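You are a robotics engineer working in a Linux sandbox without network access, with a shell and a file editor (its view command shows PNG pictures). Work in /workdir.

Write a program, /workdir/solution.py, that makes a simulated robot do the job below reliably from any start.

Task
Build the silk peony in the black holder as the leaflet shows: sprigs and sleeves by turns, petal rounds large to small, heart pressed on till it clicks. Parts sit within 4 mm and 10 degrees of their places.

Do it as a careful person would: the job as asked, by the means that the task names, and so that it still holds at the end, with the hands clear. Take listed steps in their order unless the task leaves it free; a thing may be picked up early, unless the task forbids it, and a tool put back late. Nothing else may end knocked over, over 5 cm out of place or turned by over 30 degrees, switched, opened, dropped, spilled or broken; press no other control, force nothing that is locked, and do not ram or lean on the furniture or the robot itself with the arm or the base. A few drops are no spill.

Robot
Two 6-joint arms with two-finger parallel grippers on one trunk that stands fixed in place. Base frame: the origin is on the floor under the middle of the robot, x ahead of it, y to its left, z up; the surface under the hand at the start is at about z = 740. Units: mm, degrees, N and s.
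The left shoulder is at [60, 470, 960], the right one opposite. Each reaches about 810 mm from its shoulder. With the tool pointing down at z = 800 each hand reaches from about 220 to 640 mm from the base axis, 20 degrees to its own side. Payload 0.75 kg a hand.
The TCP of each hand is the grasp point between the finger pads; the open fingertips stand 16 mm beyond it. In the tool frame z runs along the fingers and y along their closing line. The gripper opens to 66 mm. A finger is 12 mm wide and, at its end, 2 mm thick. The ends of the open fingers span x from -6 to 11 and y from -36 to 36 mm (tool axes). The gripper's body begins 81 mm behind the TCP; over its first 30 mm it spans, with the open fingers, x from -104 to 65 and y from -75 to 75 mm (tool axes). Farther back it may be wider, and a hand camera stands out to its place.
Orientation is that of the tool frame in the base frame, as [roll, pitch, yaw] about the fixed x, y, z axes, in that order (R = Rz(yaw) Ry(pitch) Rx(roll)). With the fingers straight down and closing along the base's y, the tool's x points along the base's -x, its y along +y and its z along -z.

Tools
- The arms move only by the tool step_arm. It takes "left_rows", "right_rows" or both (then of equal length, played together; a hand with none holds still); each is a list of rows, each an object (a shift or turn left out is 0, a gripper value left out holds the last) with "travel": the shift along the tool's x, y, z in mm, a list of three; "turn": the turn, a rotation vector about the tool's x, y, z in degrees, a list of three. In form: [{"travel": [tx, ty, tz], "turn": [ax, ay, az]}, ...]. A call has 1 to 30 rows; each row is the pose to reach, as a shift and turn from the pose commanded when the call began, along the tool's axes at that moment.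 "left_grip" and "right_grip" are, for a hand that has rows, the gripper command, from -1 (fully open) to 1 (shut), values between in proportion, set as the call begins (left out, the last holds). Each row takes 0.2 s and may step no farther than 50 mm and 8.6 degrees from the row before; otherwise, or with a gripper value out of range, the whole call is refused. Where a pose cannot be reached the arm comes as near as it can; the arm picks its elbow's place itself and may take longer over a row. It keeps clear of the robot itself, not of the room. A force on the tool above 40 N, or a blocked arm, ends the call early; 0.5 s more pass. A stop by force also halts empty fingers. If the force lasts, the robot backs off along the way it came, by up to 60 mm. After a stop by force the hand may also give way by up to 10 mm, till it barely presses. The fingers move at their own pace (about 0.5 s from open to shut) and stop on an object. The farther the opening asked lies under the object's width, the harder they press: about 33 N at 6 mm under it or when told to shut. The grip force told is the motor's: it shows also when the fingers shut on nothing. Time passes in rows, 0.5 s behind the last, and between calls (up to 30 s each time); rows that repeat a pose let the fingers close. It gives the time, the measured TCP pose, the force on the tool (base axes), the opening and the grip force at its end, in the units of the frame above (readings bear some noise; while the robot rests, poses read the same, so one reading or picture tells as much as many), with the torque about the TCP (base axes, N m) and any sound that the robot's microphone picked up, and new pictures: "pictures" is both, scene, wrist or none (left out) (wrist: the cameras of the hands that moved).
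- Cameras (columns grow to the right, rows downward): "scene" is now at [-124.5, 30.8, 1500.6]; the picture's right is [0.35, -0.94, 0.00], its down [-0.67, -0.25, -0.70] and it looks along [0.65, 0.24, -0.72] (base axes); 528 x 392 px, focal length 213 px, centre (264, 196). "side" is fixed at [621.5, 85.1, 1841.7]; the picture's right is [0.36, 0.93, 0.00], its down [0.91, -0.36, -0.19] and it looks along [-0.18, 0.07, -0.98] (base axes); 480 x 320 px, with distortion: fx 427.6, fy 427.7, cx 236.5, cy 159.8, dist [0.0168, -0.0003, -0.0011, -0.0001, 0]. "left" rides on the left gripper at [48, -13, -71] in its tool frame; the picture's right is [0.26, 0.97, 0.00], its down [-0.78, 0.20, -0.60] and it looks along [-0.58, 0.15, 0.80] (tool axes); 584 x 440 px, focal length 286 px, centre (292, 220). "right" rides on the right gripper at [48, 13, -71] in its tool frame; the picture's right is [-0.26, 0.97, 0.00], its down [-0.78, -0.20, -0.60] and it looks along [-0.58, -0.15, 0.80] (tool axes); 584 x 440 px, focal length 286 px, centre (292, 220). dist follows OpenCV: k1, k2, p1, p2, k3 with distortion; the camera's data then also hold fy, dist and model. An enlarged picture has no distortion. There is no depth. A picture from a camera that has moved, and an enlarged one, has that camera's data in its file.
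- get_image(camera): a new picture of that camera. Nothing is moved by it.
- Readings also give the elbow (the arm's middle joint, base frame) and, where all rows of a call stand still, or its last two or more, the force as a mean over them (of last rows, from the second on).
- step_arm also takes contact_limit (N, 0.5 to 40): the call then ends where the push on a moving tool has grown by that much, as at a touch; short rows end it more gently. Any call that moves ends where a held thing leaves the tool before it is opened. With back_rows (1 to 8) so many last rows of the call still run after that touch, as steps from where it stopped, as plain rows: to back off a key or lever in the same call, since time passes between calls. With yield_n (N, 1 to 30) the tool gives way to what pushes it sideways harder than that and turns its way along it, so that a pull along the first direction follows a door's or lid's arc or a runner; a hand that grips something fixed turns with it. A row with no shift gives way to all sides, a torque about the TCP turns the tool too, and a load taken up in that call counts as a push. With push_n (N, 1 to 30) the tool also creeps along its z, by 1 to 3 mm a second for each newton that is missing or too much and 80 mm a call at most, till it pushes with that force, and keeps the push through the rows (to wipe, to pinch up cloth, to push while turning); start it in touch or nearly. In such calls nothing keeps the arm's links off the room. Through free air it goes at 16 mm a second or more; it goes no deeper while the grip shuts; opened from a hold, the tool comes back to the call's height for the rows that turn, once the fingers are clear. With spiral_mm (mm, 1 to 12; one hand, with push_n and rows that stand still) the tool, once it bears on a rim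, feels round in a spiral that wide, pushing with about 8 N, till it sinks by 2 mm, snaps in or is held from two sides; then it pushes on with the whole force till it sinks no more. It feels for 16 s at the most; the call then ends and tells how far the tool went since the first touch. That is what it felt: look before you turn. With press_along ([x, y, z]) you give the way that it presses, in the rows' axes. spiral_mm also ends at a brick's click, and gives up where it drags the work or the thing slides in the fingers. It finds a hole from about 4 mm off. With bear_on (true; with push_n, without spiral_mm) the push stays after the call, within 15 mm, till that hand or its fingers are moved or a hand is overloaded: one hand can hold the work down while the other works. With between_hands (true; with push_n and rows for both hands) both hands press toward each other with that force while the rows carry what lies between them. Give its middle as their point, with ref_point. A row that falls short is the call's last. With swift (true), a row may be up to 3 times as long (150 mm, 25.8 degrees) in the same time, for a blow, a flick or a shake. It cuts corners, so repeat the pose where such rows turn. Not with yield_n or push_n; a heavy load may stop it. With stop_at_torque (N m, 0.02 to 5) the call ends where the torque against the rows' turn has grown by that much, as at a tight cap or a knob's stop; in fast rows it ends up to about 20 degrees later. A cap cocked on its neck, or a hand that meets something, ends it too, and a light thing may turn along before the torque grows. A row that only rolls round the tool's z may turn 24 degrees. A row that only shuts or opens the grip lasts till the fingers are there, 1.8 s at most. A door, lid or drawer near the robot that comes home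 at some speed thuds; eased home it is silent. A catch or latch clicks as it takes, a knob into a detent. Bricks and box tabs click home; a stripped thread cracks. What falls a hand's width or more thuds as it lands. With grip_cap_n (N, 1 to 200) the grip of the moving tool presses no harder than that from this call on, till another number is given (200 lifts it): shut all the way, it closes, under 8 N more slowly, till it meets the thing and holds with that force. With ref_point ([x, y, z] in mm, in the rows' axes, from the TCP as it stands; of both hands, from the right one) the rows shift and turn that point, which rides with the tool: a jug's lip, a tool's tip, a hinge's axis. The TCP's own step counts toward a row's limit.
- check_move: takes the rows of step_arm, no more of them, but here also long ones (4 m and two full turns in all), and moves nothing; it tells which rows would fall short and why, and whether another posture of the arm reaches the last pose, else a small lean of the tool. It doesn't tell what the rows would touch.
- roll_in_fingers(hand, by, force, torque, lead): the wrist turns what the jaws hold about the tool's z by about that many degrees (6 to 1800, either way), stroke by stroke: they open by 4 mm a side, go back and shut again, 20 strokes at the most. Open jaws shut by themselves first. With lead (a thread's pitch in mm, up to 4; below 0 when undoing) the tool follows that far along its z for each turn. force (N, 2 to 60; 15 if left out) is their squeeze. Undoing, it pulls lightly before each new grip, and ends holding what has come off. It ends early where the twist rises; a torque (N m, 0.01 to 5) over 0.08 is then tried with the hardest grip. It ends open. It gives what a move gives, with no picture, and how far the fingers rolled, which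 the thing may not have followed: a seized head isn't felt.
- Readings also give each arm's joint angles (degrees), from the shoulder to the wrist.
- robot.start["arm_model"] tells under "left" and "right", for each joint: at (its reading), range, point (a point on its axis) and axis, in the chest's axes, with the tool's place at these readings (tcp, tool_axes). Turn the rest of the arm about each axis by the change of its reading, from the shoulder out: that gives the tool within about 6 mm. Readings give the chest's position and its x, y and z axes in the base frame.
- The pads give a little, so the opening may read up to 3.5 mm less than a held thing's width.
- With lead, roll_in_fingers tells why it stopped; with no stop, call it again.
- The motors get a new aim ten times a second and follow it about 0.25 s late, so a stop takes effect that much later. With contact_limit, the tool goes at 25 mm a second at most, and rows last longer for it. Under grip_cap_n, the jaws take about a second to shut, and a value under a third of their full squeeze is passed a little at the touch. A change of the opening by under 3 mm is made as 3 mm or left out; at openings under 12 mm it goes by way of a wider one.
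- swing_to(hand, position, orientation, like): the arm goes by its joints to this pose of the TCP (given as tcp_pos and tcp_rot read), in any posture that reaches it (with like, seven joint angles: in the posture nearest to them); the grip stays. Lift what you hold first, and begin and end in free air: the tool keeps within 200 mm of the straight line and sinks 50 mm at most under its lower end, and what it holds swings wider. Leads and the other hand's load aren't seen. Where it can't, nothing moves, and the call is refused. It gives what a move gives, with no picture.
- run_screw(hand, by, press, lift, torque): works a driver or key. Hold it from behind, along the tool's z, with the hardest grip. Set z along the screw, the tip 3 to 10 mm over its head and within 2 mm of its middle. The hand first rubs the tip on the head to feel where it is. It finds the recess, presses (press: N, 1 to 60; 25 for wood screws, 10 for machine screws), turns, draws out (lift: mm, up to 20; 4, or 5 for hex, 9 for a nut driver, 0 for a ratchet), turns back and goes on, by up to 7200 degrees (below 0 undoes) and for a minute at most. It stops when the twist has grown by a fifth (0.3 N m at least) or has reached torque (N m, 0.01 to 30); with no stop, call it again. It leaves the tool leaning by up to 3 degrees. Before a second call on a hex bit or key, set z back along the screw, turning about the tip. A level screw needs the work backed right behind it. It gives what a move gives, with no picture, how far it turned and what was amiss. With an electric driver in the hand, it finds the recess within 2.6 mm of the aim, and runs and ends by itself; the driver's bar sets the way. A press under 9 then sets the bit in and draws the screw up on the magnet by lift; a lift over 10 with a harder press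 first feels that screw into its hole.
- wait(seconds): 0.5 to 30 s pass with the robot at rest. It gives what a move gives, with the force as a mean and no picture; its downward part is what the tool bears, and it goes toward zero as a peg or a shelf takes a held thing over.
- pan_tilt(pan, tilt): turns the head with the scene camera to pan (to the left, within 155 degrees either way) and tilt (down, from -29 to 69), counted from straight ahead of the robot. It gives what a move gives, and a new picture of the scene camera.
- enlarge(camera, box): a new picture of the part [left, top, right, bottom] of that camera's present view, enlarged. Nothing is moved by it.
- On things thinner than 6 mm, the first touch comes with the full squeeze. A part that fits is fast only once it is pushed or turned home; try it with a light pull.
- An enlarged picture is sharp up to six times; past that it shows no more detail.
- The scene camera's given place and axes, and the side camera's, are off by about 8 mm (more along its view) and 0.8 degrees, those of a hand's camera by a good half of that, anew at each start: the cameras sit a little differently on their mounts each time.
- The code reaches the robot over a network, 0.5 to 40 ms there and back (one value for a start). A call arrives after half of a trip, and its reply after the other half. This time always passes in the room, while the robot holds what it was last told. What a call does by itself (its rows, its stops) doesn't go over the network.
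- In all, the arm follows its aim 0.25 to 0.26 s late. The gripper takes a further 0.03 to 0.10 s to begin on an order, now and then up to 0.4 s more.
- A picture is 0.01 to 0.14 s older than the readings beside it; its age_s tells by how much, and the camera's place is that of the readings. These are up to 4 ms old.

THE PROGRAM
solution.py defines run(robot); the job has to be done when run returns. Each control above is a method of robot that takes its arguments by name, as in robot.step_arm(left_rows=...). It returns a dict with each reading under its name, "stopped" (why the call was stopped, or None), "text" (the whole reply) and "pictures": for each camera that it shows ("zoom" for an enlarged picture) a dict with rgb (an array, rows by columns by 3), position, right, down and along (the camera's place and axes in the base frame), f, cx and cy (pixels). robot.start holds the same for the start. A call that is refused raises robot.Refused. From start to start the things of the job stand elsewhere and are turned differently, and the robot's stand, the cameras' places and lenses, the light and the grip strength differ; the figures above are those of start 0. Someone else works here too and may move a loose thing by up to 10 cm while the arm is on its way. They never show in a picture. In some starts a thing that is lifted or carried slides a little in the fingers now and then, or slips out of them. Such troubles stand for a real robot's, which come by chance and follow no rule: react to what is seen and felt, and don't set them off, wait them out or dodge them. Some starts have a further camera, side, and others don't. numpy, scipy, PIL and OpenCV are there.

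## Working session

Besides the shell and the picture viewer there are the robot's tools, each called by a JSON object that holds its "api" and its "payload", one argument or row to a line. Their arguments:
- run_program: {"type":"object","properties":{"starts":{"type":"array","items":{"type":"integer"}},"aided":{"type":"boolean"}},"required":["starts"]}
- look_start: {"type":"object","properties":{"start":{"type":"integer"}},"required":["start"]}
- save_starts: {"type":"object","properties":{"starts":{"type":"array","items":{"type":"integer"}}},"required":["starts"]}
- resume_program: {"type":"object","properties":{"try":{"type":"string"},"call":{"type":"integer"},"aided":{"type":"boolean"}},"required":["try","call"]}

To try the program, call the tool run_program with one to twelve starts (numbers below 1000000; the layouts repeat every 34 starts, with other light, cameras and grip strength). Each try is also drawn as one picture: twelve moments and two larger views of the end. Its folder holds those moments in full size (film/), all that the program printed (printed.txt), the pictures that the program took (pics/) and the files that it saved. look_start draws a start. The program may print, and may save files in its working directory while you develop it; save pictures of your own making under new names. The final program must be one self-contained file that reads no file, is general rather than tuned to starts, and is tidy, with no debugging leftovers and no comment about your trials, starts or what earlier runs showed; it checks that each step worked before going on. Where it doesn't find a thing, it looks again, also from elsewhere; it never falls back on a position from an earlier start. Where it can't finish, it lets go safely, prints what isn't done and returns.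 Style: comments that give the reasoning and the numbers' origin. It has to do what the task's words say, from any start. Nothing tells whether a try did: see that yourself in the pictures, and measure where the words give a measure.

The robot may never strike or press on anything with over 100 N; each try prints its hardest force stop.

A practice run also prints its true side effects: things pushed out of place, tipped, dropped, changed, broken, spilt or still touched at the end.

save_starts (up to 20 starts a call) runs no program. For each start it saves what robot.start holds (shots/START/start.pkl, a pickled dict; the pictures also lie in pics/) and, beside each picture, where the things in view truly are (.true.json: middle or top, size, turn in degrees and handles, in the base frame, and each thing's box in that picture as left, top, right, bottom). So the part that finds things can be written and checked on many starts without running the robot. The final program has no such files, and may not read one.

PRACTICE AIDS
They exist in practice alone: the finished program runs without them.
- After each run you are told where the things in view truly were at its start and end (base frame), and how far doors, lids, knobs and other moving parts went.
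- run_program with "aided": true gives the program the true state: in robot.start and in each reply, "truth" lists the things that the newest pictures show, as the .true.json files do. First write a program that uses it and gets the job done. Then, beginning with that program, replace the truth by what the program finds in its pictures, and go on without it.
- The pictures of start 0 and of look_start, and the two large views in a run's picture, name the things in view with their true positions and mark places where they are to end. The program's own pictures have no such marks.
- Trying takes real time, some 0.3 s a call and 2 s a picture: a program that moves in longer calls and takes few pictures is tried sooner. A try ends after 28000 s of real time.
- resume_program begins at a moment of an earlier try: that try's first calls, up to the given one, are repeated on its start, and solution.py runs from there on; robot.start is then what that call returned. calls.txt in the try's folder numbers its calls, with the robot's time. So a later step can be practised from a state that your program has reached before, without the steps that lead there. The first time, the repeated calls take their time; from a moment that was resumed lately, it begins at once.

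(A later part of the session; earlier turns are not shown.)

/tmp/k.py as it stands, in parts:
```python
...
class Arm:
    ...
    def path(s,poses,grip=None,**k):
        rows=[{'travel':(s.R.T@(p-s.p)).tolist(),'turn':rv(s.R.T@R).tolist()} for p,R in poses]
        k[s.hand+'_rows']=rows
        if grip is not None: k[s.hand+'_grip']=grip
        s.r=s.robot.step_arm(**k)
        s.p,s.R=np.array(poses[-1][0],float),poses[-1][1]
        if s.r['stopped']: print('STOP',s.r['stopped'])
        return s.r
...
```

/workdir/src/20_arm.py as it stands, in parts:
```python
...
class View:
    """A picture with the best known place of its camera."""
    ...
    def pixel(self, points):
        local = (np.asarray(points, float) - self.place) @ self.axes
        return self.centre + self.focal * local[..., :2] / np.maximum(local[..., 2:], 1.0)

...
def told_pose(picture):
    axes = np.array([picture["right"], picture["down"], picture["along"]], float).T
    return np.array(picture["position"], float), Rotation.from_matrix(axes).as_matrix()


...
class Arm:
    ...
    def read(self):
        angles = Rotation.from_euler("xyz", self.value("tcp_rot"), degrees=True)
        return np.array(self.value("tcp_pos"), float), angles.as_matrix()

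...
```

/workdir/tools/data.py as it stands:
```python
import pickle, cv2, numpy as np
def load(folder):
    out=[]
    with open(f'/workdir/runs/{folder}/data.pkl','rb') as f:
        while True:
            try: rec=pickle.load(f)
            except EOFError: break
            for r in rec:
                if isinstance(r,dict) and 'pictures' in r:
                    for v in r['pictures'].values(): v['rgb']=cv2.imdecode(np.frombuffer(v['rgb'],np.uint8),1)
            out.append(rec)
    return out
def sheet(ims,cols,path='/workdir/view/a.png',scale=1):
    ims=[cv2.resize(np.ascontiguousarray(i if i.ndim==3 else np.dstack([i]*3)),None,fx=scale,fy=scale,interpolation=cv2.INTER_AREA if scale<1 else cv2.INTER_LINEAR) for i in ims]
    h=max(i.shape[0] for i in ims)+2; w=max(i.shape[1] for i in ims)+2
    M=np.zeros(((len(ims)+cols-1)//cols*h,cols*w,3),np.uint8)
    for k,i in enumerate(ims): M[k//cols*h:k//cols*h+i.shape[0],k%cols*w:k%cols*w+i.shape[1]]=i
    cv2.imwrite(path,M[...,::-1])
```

{"api": "run_program", "payload": {
  "starts": [0,9,21,39],
  "aided": true
}}

```text
start 0: the program ran to its end; ended at 86 s after 65 calls; force stops 0; side effects: none; picture: runs/024_start0/film.png
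truly, at the start (base frame, mm): stem holder middle [482.0, 182.0, 760.0], turned -54.0 degrees; flower stem middle [295.0, 288.0, 757.0], turned -175.0 degrees; leaf sprig middle [379.0, -153.0, 746.0], turned -90.0 degrees; stem sleeve middle [358.0, 137.0, 751.0], turned -123.0 degrees; leaf sprig middle [462.0, -119.0, 746.0], turned 79.0 degrees; stem sleeve middle [288.0, -22.0, 759.0], turned 35.0 degrees; leaf sprig middle [588.0, -137.0, 746.0], turned -90.0 degrees; stem sleeve middle [303.0, -277.0, 751.0], turned 98.0 degrees; calyx middle [399.0, -27.0, 746.0], turned -97.0 degrees; petal round middle [682.0, 514.0, 747.0], turned -161.0 degrees; petal round middle [407.0, 345.0, 751.0], turned -70.0 degrees; petal round middle [369.0, 507.0, 754.0], turned 34.0 degrees; petal round middle [569.0, 335.0, 754.0], turned -9.0 degrees; petal round middle [563.0, 24.0, 753.0], turned 1.0 degrees; petal round middle [378.0, 41.0, 752.0], turned -158.0 degrees; petal round middle [595.0, 139.0, 750.0], turned 92.0 degrees
truly, at the end (base frame, mm): stem holder middle [482.0, 182.0, 760.0], turned -54.0 degrees; flower stem middle [295.0, 288.0, 757.0], turned -175.0 degrees; leaf sprig middle [379.0, -153.0, 746.0], turned -90.0 degrees; stem sleeve middle [358.0, 137.0, 751.0], turned -123.0 degrees; leaf sprig middle [462.0, -119.0, 746.0], turned 79.0 degrees; stem sleeve middle [288.0, -22.0, 759.0], turned 35.0 degrees; leaf sprig middle [588.0, -137.0, 746.0], turned -90.0 degrees; stem sleeve middle [303.0, -277.0, 751.0], turned 98.0 degrees; calyx middle [399.0, -27.0, 746.0], turned -97.0 degrees; petal round middle [682.0, 514.0, 747.0], turned -161.0 degrees; petal round middle [407.0, 345.0, 751.0], turned -70.0 degrees; petal round middle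 [369.0, 507.0, 754.0], turned 34.0 degrees; petal round middle [569.0, 335.0, 754.0], turned -9.0 degrees; petal round middle [563.0, 24.0, 753.0], turned 1.0 degrees; petal round middle [378.0, 41.0, 752.0], turned -158.0 degrees; petal round middle [595.0, 139.0, 750.0], turned 92.0 degrees

start 9: the program ran to its end; ended at 87 s after 65 calls; force stops 0; side effects: none; picture: runs/024_start9/film.png
truly, at the start (base frame, mm): stem holder middle [550.0, 174.0, 760.0], turned 42.0 degrees; flower stem middle [343.0, 249.0, 757.0], turned 174.0 degrees; leaf sprig middle [445.0, -167.0, 746.0], turned 94.0 degrees; stem sleeve middle [337.0, 78.0, 745.0], turned -132.0 degrees; leaf sprig middle [509.0, -131.0, 746.0], turned -92.0 degrees; leaf sprig middle [624.0, -148.0, 746.0], turned 76.0 degrees; stem sleeve middle [375.0, -167.0, 759.0], turned -139.0 degrees; calyx middle [570.0, -83.0, 746.0], turned 94.0 degrees; petal round middle [776.0, 532.0, 747.0], turned 151.0 degrees; petal round middle [468.0, 388.0, 751.0], turned -78.0 degrees; petal round middle [497.0, 546.0, 754.0], turned -43.0 degrees; petal round middle [617.0, 358.0, 754.0], turned 44.0 degrees; petal round middle [627.0, 40.0, 753.0], turned 10.0 degrees; petal round middle [450.0, 49.0, 752.0], turned 64.0 degrees; petal round middle [534.0, 0.0, 750.0], turned -96.0 degrees; stamen ring middle [471.0, -243.0, 748.0], turned -133.0 degrees
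truly, at the end (base frame, mm): stem holder middle [550.0, 174.0, 760.0], turned 42.0 degrees; flower stem middle [343.0, 249.0, 757.0], turned 174.0 degrees; leaf sprig middle [445.0, -167.0, 746.0], turned 94.0 degrees; stem sleeve middle [337.0, 78.0, 745.0], turned -132.0 degrees; leaf sprig middle [509.0, -131.0, 746.0], turned -92.0 degrees; leaf sprig middle [624.0, -148.0, 746.0], turned 76.0 degrees; calyx middle [570.0, -83.0, 746.0], turned 94.0 degrees; petal round middle [776.0, 532.0, 747.0], turned 151.0 degrees; petal round middle [468.0, 388.0, 751.0], turned -78.0 degrees; petal round middle [497.0, 546.0, 754.0], turned -43.0 degrees; petal round middle [617.0, 358.0, 754.0], turned 44.0 degrees; petal round middle [627.0, 40.0, 753.0], turned 10.0 degrees; petal round middle [450.0, 49.0, 752.0], turned 64.0 degrees; petal round middle [534.0, 0.0, 750.0], turned -96.0 degrees; stamen ring middle [471.0, -243.0, 748.0], turned -133.0 degrees; flower heart middle [439.0, -49.0, 748.0], turned 173.0 degrees

start 21: the program ran to its end; ended at 86 s after 65 calls; force stops 0; side effects: none; picture: runs/024_start21/film.png
truly, at the start (base frame, mm): stem holder middle [490.0, 196.0, 760.0], turned -102.0 degrees; flower stem middle [342.0, 254.0, 757.0], turned 176.0 degrees; leaf sprig middle [432.0, -104.0, 746.0], turned -86.0 degrees; stem sleeve middle [398.0, 112.0, 751.0], turned -144.0 degrees; leaf sprig middle [495.0, -130.0, 746.0], turned -91.0 degrees; stem sleeve middle [402.0, -53.0, 745.0], turned -105.0 degrees; leaf sprig middle [598.0, -111.0, 746.0], turned 124.0 degrees; stem sleeve middle [441.0, -275.0, 751.0], turned -160.0 degrees; calyx middle [548.0, -301.0, 746.0], turned -45.0 degrees; petal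 round middle [620.0, 468.0, 747.0], turned -94.0 degrees; petal round middle [463.0, 345.0, 751.0], turned -65.0 degrees; petal round middle [412.0, 492.0, 754.0], turned 174.0 degrees; petal round middle [607.0, 332.0, 754.0], turned 148.0 degrees; petal round middle [624.0, 9.0, 753.0], turned -2.0 degrees; petal round middle [436.0, 24.0, 752.0], turned -91.0 degrees; petal round middle [529.0, 64.0, 750.0], turned 150.0 degrees
truly, at the end (base frame, mm): stem holder middle [490.0, 196.0, 760.0], turned -102.0 degrees; flower stem middle [342.0, 254.0, 757.0], turned 176.0 degrees; leaf sprig middle [432.0, -104.0, 746.0], turned -86.0 degrees; stem sleeve middle [398.0, 112.0, 751.0], turned -144.0 degrees; leaf sprig middle [495.0, -130.0, 746.0], turned -91.0 degrees; stem sleeve middle [402.0, -53.0, 745.0], turned -105.0 degrees; leaf sprig middle [598.0, -111.0, 746.0], turned 124.0 degrees; stem sleeve middle [441.0, -275.0, 751.0], turned -160.0 degrees; calyx middle [548.0, -301.0, 746.0], turned -45.0 degrees; petal round middle [620.0, 468.0, 747.0], turned -94.0 degrees; petal round middle [463.0, 345.0, 751.0], turned -65.0 degrees; petal round middle [412.0, 492.0, 754.0], turned 174.0 degrees; petal round middle [607.0, 332.0, 754.0], turned 148.0 degrees; petal round middle [624.0, 9.0, 753.0], turned -2.0 degrees; petal round middle [436.0, 24.0, 752.0], turned -91.0 degrees; petal round middle [529.0, 64.0, 750.0], turned 150.0 degrees

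start 39: the program ran to its end; ended at 91 s after 65 calls; force stops 0; side effects: none; picture: runs/024_start39/film.png
truly, at the start (base frame, mm): stem holder middle [493.0, 100.0, 760.0], turned 69.0 degrees; flower stem middle [302.0, 209.0, 757.0], turned 179.0 degrees; leaf sprig middle [394.0, -190.0, 746.0], turned -90.0 degrees; leaf sprig middle [450.0, -192.0, 746.0], turned -94.0 degrees; stem sleeve middle [284.0, -46.0, 751.0], turned -44.0 degrees; leaf sprig middle [594.0, -200.0, 746.0], turned -70.0 degrees; stem sleeve middle [274.0, -251.0, 751.0], turned -12.0 degrees; calyx middle [419.0, -311.0, 746.0], turned -42.0 degrees; petal round middle [714.0, 427.0, 747.0], turned 82.0 degrees; petal round middle [428.0, 322.0, 751.0], turned -49.0 degrees; petal round middle [446.0, 510.0, 754.0], turned 47.0 degrees; petal round middle [590.0, 253.0, 754.0], turned -70.0 degrees; petal round middle [577.0, -49.0, 753.0], turned -75.0 degrees; petal round middle [399.0, -36.0, 752.0], turned -4.0 degrees; petal round middle [471.0, -62.0, 750.0], turned 115.0 degrees; stamen ring middle [302.0, -314.0, 748.0], turned 74.0 degrees
truly, at the end (base frame, mm): stem holder middle [493.0, 100.0, 760.0], turned 69.0 degrees; flower stem middle [302.0, 209.0, 757.0], turned 179.0 degrees; leaf sprig middle [394.0, -190.0, 746.0], turned -90.0 degrees; leaf sprig middle [450.0, -192.0, 746.0], turned -94.0 degrees; stem sleeve middle [284.0, -46.0, 751.0], turned -44.0 degrees; leaf sprig middle [594.0, -200.0, 746.0], turned -70.0 degrees; stem sleeve middle [274.0, -251.0, 751.0], turned -12.0 degrees; calyx middle [419.0, -311.0, 746.0], turned -42.0 degrees; petal round middle [714.0, 427.0, 747.0], turned 82.0 degrees; petal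 round middle [428.0, 322.0, 751.0], turned -49.0 degrees; petal round middle [446.0, 510.0, 754.0], turned 47.0 degrees; petal round middle [590.0, 253.0, 754.0], turned -70.0 degrees; petal round middle [577.0, -49.0, 753.0], turned -75.0 degrees; petal round middle [399.0, -36.0, 752.0], turned -4.0 degrees; petal round middle [471.0, -62.0, 750.0], turned 115.0 degrees; stamen ring middle [302.0, -314.0, 748.0], turned 74.0 degrees
```

```bash
cd /workdir; cat runs/023_start1/log.txt; python3 - <<'E'
import sys; sys.path.insert(0,'tools')
from data import *
D=load('023_start1')
sheet([r[1]['pictures'][r[0]]['rgb'] for r in D if r[0]=='left'][:12],4,scale=.65)
print([r[0] for r in D])
print(D[2][1]['truth'][:3])
E
```

```text
159
left True [ -4.94   9.9  121.42  19.91  32.59  13.4 ] [-0.12 -0.03  0.06 -0.24  0.41 -0.06]
left True [-16.43   7.74  98.29  27.82  72.42  48.83] [ 0.18  1.92  0.95 -0.32 -0.22 -0.35]
left True [39.42 47.39 56.15 27.36 72.26 54.79] [-0.35  0.75  0.22  0.    0.12 -0.22]
left True [49.31 44.25 62.38 -5.68 53.49 75.98] [-0.18  2.91  0.17  0.26  0.2  -0.35]
left True [ 40.94  16.84  86.28 -10.27  77.01  91.97] [-0.06  2.2   0.25  0.24 -0.69 -0.59]
left True [ 29.44   9.24 122.39 -11.63  29.12  85.77] [ 0.01  2.03 -0.26  0.32  0.47 -0.11]
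left True [58.48 58.66 32.22 -9.8  87.1  78.49] [-0.09  0.79  0.1  -0.03  0.27  0.28]
left True [ 37.94  38.78  51.52 -12.76 113.3   10.84] [ 0.4   2.47  0.6   0.24 -0.68  0.55]
left True [ 49.17  35.77  78.74 -29.53  63.36 -47.63] [-0.17  2.75 -0.41  0.28  0.33  0.21]
left True [ 27.4   16.09  87.4    7.43  69.46 -46.36] [ 0.26  2.4   0.24 -0.24 -0.37 -0.16]
left True [  2.78  -7.79 118.61 -13.91  55.09 -61.18] [ 0.29  1.87 -0.41  0.41  0.48  0.16]
left True [-24.15  18.2   87.17  17.57  85.68 -63.53] [ 0.08  0.02  0.9  -0.28 -0.23  0.27]
left True [ 42.49  52.01  45.1    9.9   80.89 -79.22] [-0.26 -0.39  2.22  0.04 -0.83 -0.06]
38
right True [ 37.25  25.9   75.05  20.6   74.74 -20.09] [-0.12  0.06  1.02 -0.15  0.18  0.18]
right True [ 33.77  39.88  51.09  19.82  83.59 -15.13] [ 0.02 -0.11  1.52  0.1  -0.7  -0.35]
right True [48.3  35.77 55.6  -0.4  78.64  2.33] [-0.09  2.61  0.46  0.14  0.03 -0.17]
right True [47.91 34.58 80.26 13.63 48.02 22.67] [ 0.23  2.83  0.13 -0.16  0.03  0.11]
right True [49.75 15.78 90.82 11.55 55.69 27.09] [-0.19  2.64  0.09  0.3  -0.49 -0.39]
right True [63.26 23.05 79.64 -8.24 58.25 83.8 ] [-0.31  0.33  0.56  0.38  0.1  -0.32]
right True [56.86 36.08 57.83 -7.11 66.77 80.94] [ 0.05  0.66 -0.04  0.3   0.3  -0.14]
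right True [40.38 49.95 51.29 27.04 74.2  56.1 ] [ 0.07 -0.2   1.12 -0.38 -0.43 -0.05]
right True [ 56.65  48.85  32.35 -18.49  95.36 -27.47] [-0.14  0.89  0.96  0.29 -0.29  0.1 ]
right True [ 49.39  52.18  46.18 -12.43  67.3  -64.06] [ 0.11  0.18  0.82 -0.04 -0.21  0.16]
right True [ 64.44  31.14  64.89 -26.64  80.08 -56.02] [ 0.1   2.9  -0.06  0.17 -0.07  0.25]
right True [ 53.03  20.44  81.5  -12.43  63.52 -64.66] [ 0.22  2.64 -0.   -0.21  0.28  0.31]
right True [ 37.25  47.06  35.13  10.01  96.62 -82.53] [ 0.13  0.2   0.91 -0.23 -0.42  0.14]
['start', 'scene', 'tile', 'tile', 'tile', 'tile', 'tile', 'tile', 'tile', 'tile', 'left', 'left', 'left', 'left', 'left', 'left', 'left', 'left', 'left', 'left', 'left', 'left', 'left', 'right', 'right', 'right', 'right', 'right', 'right', 'right', 'right', 'right', 'right', 'right', 'right', 'right']
[{'name': 'stem holder', 'centre': [510.0, 136.0, 760.0], 'size': [100.0, 100.0, 40.0], 'yaw': -111.0, 'tilt': 0, 'foot_top_z': [740.0, 780.0]}, {'name': 'flower stem', 'centre': [344.0, 223.0, 757.0], 'size': [11.0, 11.0, 236.0], 'yaw': 177.0, 'tilt': 90, 'foot_top_z': [751.0, 764.0]}, {'name': 'leaf sprig', 'centre': [451.0, -192.0, 746.0], 'size': [140.0, 32.0, 12.0], 'yaw': -89.0, 'tilt': 0, 'foot_top_z': [740.0, 752.0]}]
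```

View /workdir/view/a.png

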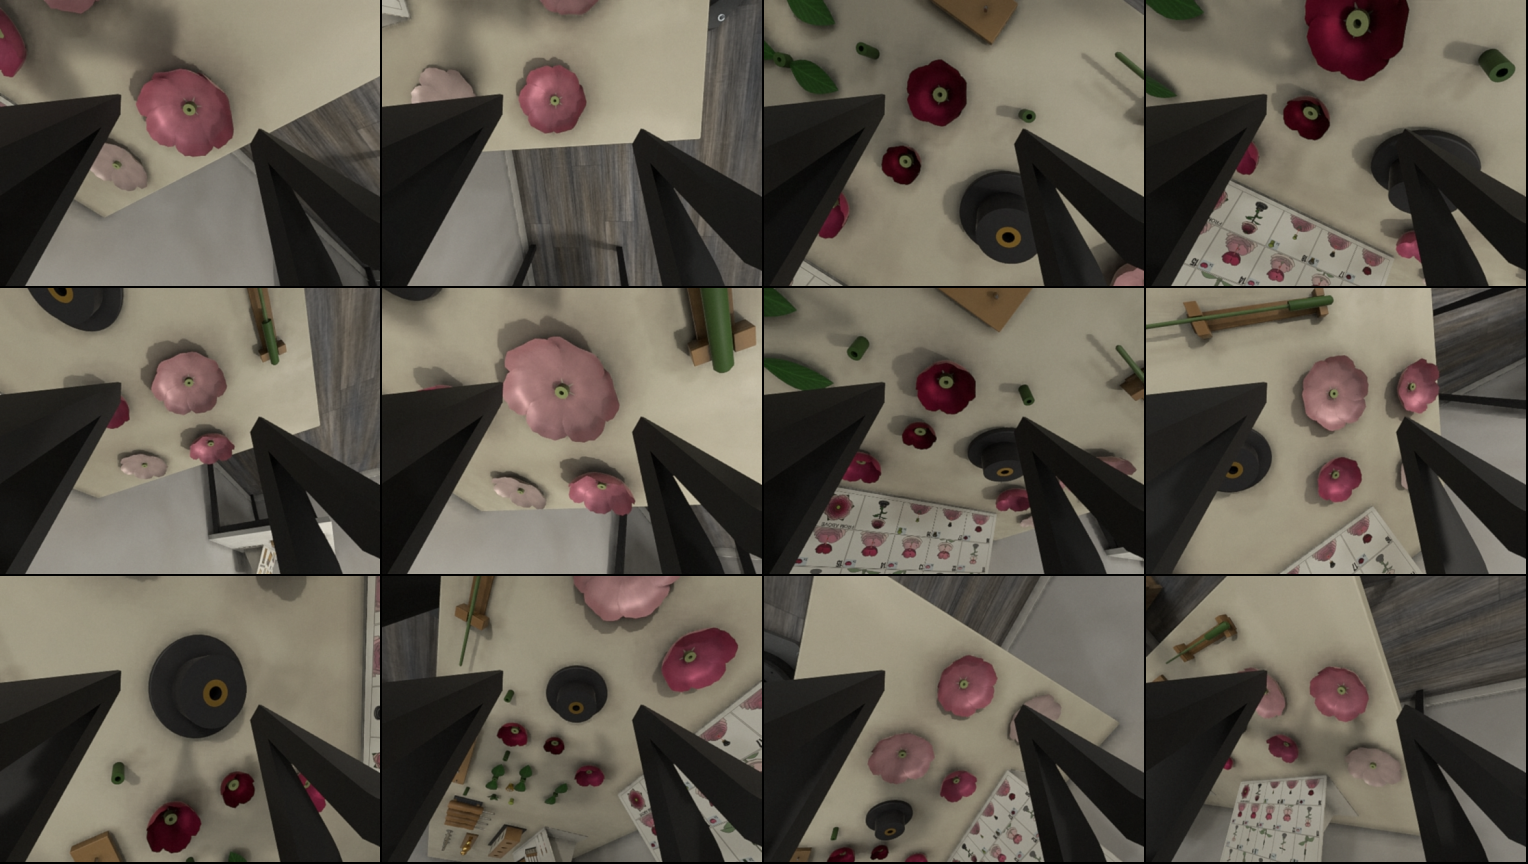

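```bash
cd /workdir; python3 - <<'E'
import sys; sys.path.insert(0,'tools')
from data import *
D=load('024_start0')
T=[r[1]['pictures']['zoom'] for r in D if r[0]=='tile']
print([(t['rgb'].shape,round(t['f'])) for t in T])
sheet([T[i]['rgb'] for i in (7,5,3,1,6,4,2,0)],4,scale=.62)
E
```

```text
[((392, 528, 3), 1111), ((392, 528, 3), 1263), ((392, 528, 3), 1142), ((392, 528, 3), 1276), ((392, 528, 3), 1174), ((392, 528, 3), 1276), ((392, 528, 3), 1208), ((392, 528, 3), 1276)]
```

View /workdir/view/a.png

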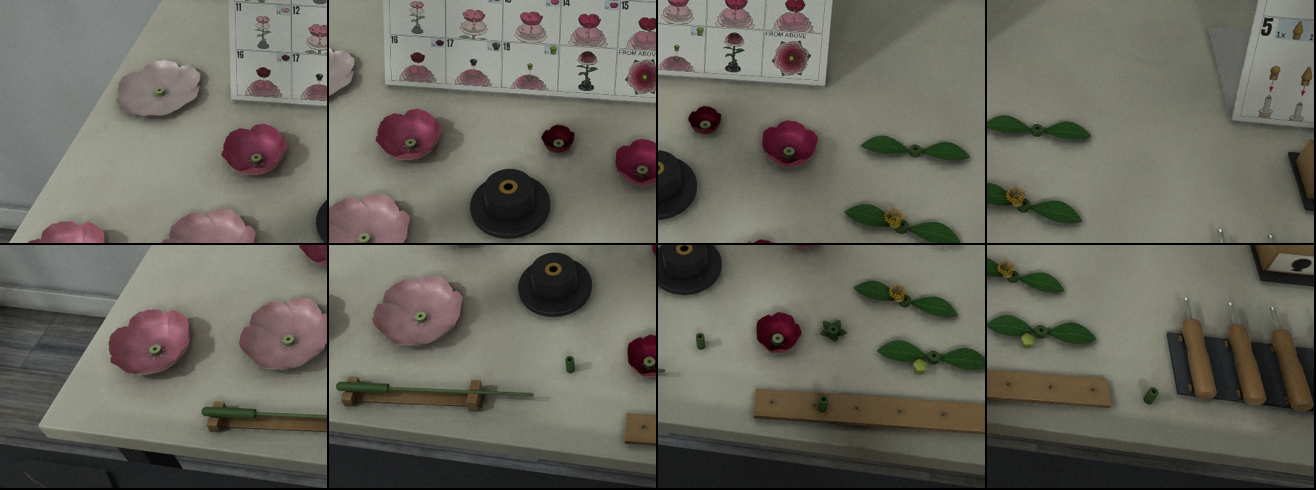

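```bash
cd /workdir; cat > tools/env.py <<'E'
import sys,glob; sys.path.insert(0,'/workdir/tools')
from data import *
for f in sorted(glob.glob('/workdir/src/[0-9]*.py')): exec(compile(open(f).read(),f,'exec'))
np.set_printoptions(precision=2, suppress=True, linewidth=200)
def log(*a): print(*a)
def truths(D):
    T={}
    for r in D:
        for x in r:
            if isinstance(x,dict):
                for t in x.get('truth',[]): T[(t['name'],tuple(t['centre']))]=t
    return list(T.values())
E
cat > /tmp/a.py <<'E'
exec(open('/workdir/tools/env.py').read())
ims=[]
for run in ['024_start0','023_start1','022_start5','024_start9','024_start21','022_start30','024_start39']:
    D=load(run); V=[View(r[1]['pictures']['zoom'],*told_pose(r[1]['pictures']['zoom'])) for r in D if r[0]=='tile']
    x,y=np.meshgrid(np.arange(900,200,-1.),np.arange(680,-460,-1.),indexing='ij'); P=np.stack([x,y,x*0+747],-1)
    S=np.zeros(x.shape+(3,)); W=np.zeros(x.shape)
    for v in V:
        p=v.pixel(P).astype(np.float32); w=np.clip(np.minimum(p,v.size-1-p).min(-1),0,30)
        S+=cv2.remap(v.rgb,p,None,cv2.INTER_LINEAR)*w[...,None]; W+=w
    M=S/np.maximum(W,1e-6)[...,None]
    t=np.median(M[300:550,200:900].reshape(-1,3),0); print(run,t,V[0].place)
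    N=cv2.GaussianBlur((M+6)/(t+6),(0,0),1.)
    a=np.log(N[...,0]/N[...,1]); b=np.log(N[...,2]/N[...,1])
    ims+= [np.clip(M/t*150,0,255).astype(np.uint8),np.clip(128+np.dstack([a*300,np.log(N.mean(-1))*200,b*500]),0,255).astype(np.uint8)]
sheet([ims[i] for i in (0,1,2,3,6,7,8,9,10,11,12,13)],4,scale=.36)
E
python3 /tmp/a.py
```

```text
024_start0 [120.19 118.29 105.75] [-121.1   12.1 1498.6]
023_start1 [129.95 111.2   94.  ] [-121.1   12.  1498.4]
022_start5 [116.   115.   108.47] [-120.9   12.2 1498.6]
024_start9 [126.67 114.62  97.  ] [-121.    12.  1498.6]
024_start21 [132.45 114.23  98.  ] [-121.2   12.2 1498.4]
022_start30 [125.02 115.75 101.33] [-121.    11.9 1498.7]
024_start39 [143.   131.   111.07] [-121.2   12.2 1498.5]
```

View /workdir/view/a.png

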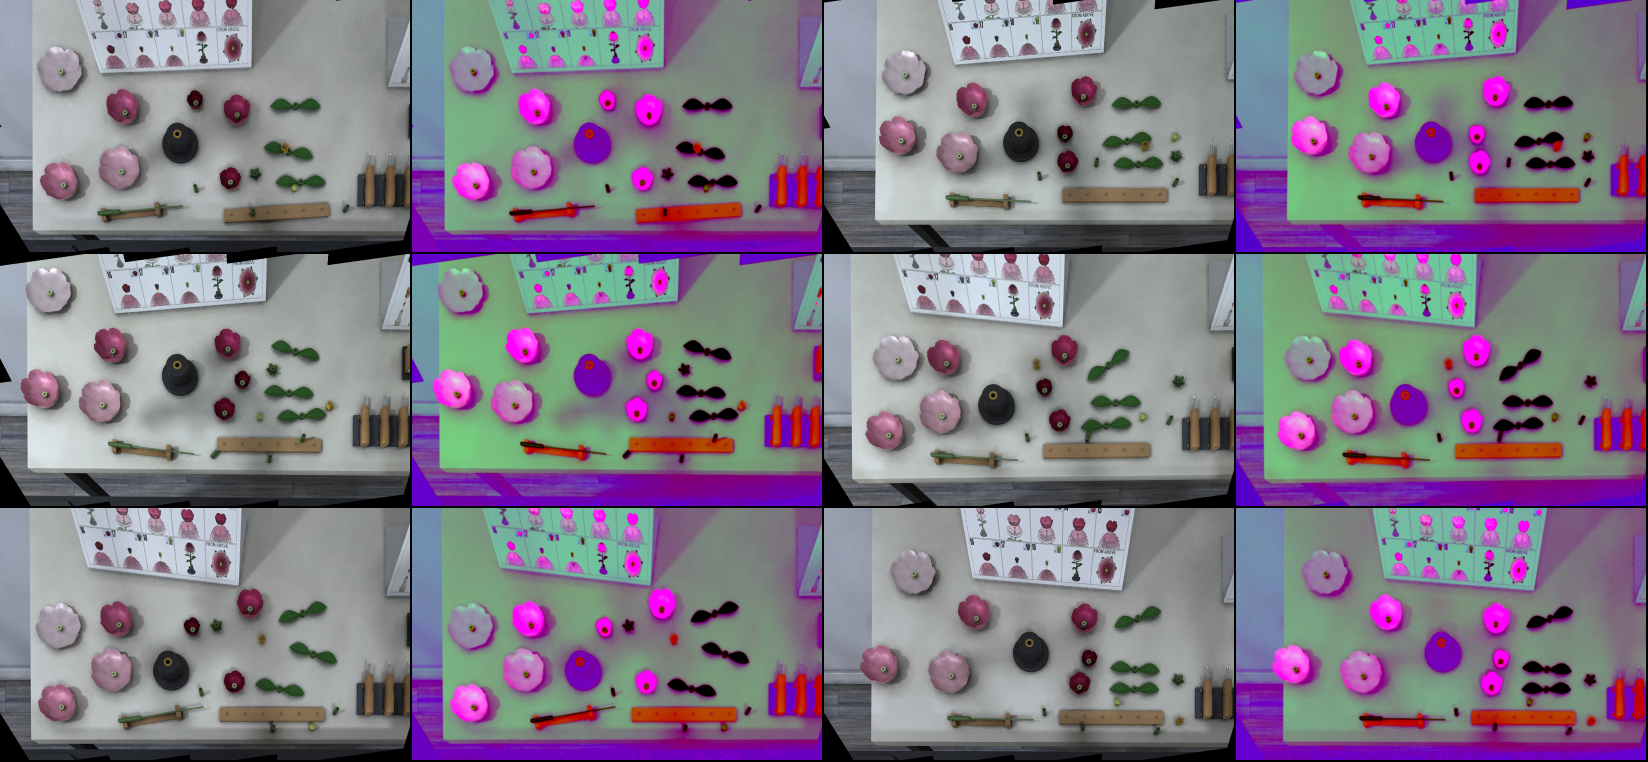

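```bash
cd /workdir; cat > /tmp/a.py <<'E'
exec(open('/workdir/tools/env.py').read())
ims=[]
for run in ['024_start0','023_start1','024_start9','024_start39']:
    D=load(run); V=[View(r[1]['pictures']['zoom'],*told_pose(r[1]['pictures']['zoom'])) for r in D if r[0]=='tile']
    x,y=np.meshgrid(np.arange(900,200,-1.),np.arange(680,-460,-1.),indexing='ij'); P=np.stack([x,y,x*0+747],-1)
    S=np.zeros(x.shape+(3,)); W=np.zeros(x.shape)
    for v in V:
        p=v.pixel(P).astype(np.float32); w=np.clip(np.minimum(p,v.size-1-p).min(-1),0,30)
        S+=cv2.remap(v.rgb,p,None,cv2.INTER_LINEAR)*w[...,None]; W+=w
    M=S/np.maximum(W,1e-6)[...,None]
    t=np.median(M[300:550,200:900].reshape(-1,3),0)
    N=cv2.GaussianBlur((M+6)/(t+6),(0,0),1.)
    a=np.log(N[...,0]/N[...,1]); b=np.log(N[...,2]/N[...,1])
    I=np.full((420,400,3),255,np.uint8)
    sel=np.zeros(a.shape,bool); sel[:620,100:1040]=1
    u=np.clip((a[sel]+.8)*200,0,399).astype(int); v=np.clip((.6-b[sel])*200,0,419).astype(int)
    for g in np.arange(-.8,1.3,.2): I[:,int((g+.8)*200+.5)%400]=220 if abs(g)>.01 else 120
    for g in np.arange(-1.4,.7,.2): I[int((.6-g)*200+.5)%420]=220 if abs(g)>.01 else 120
    I[v,u]=np.clip(M/t*170,0,255)[sel]; ims.append(I)
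    if run=='024_start0': C=np.clip(M/t*170,0,255).astype(np.uint8)[230:640,540:1040]
    if run=='024_start9': C2=np.clip(M/t*170,0,255).astype(np.uint8)[230:640,540:1040]
sheet(ims,4); sheet([C,C2],2,'/workdir/view/b.png',1.5)
E
python3 /tmp/a.py
```

```text
(no output)
```

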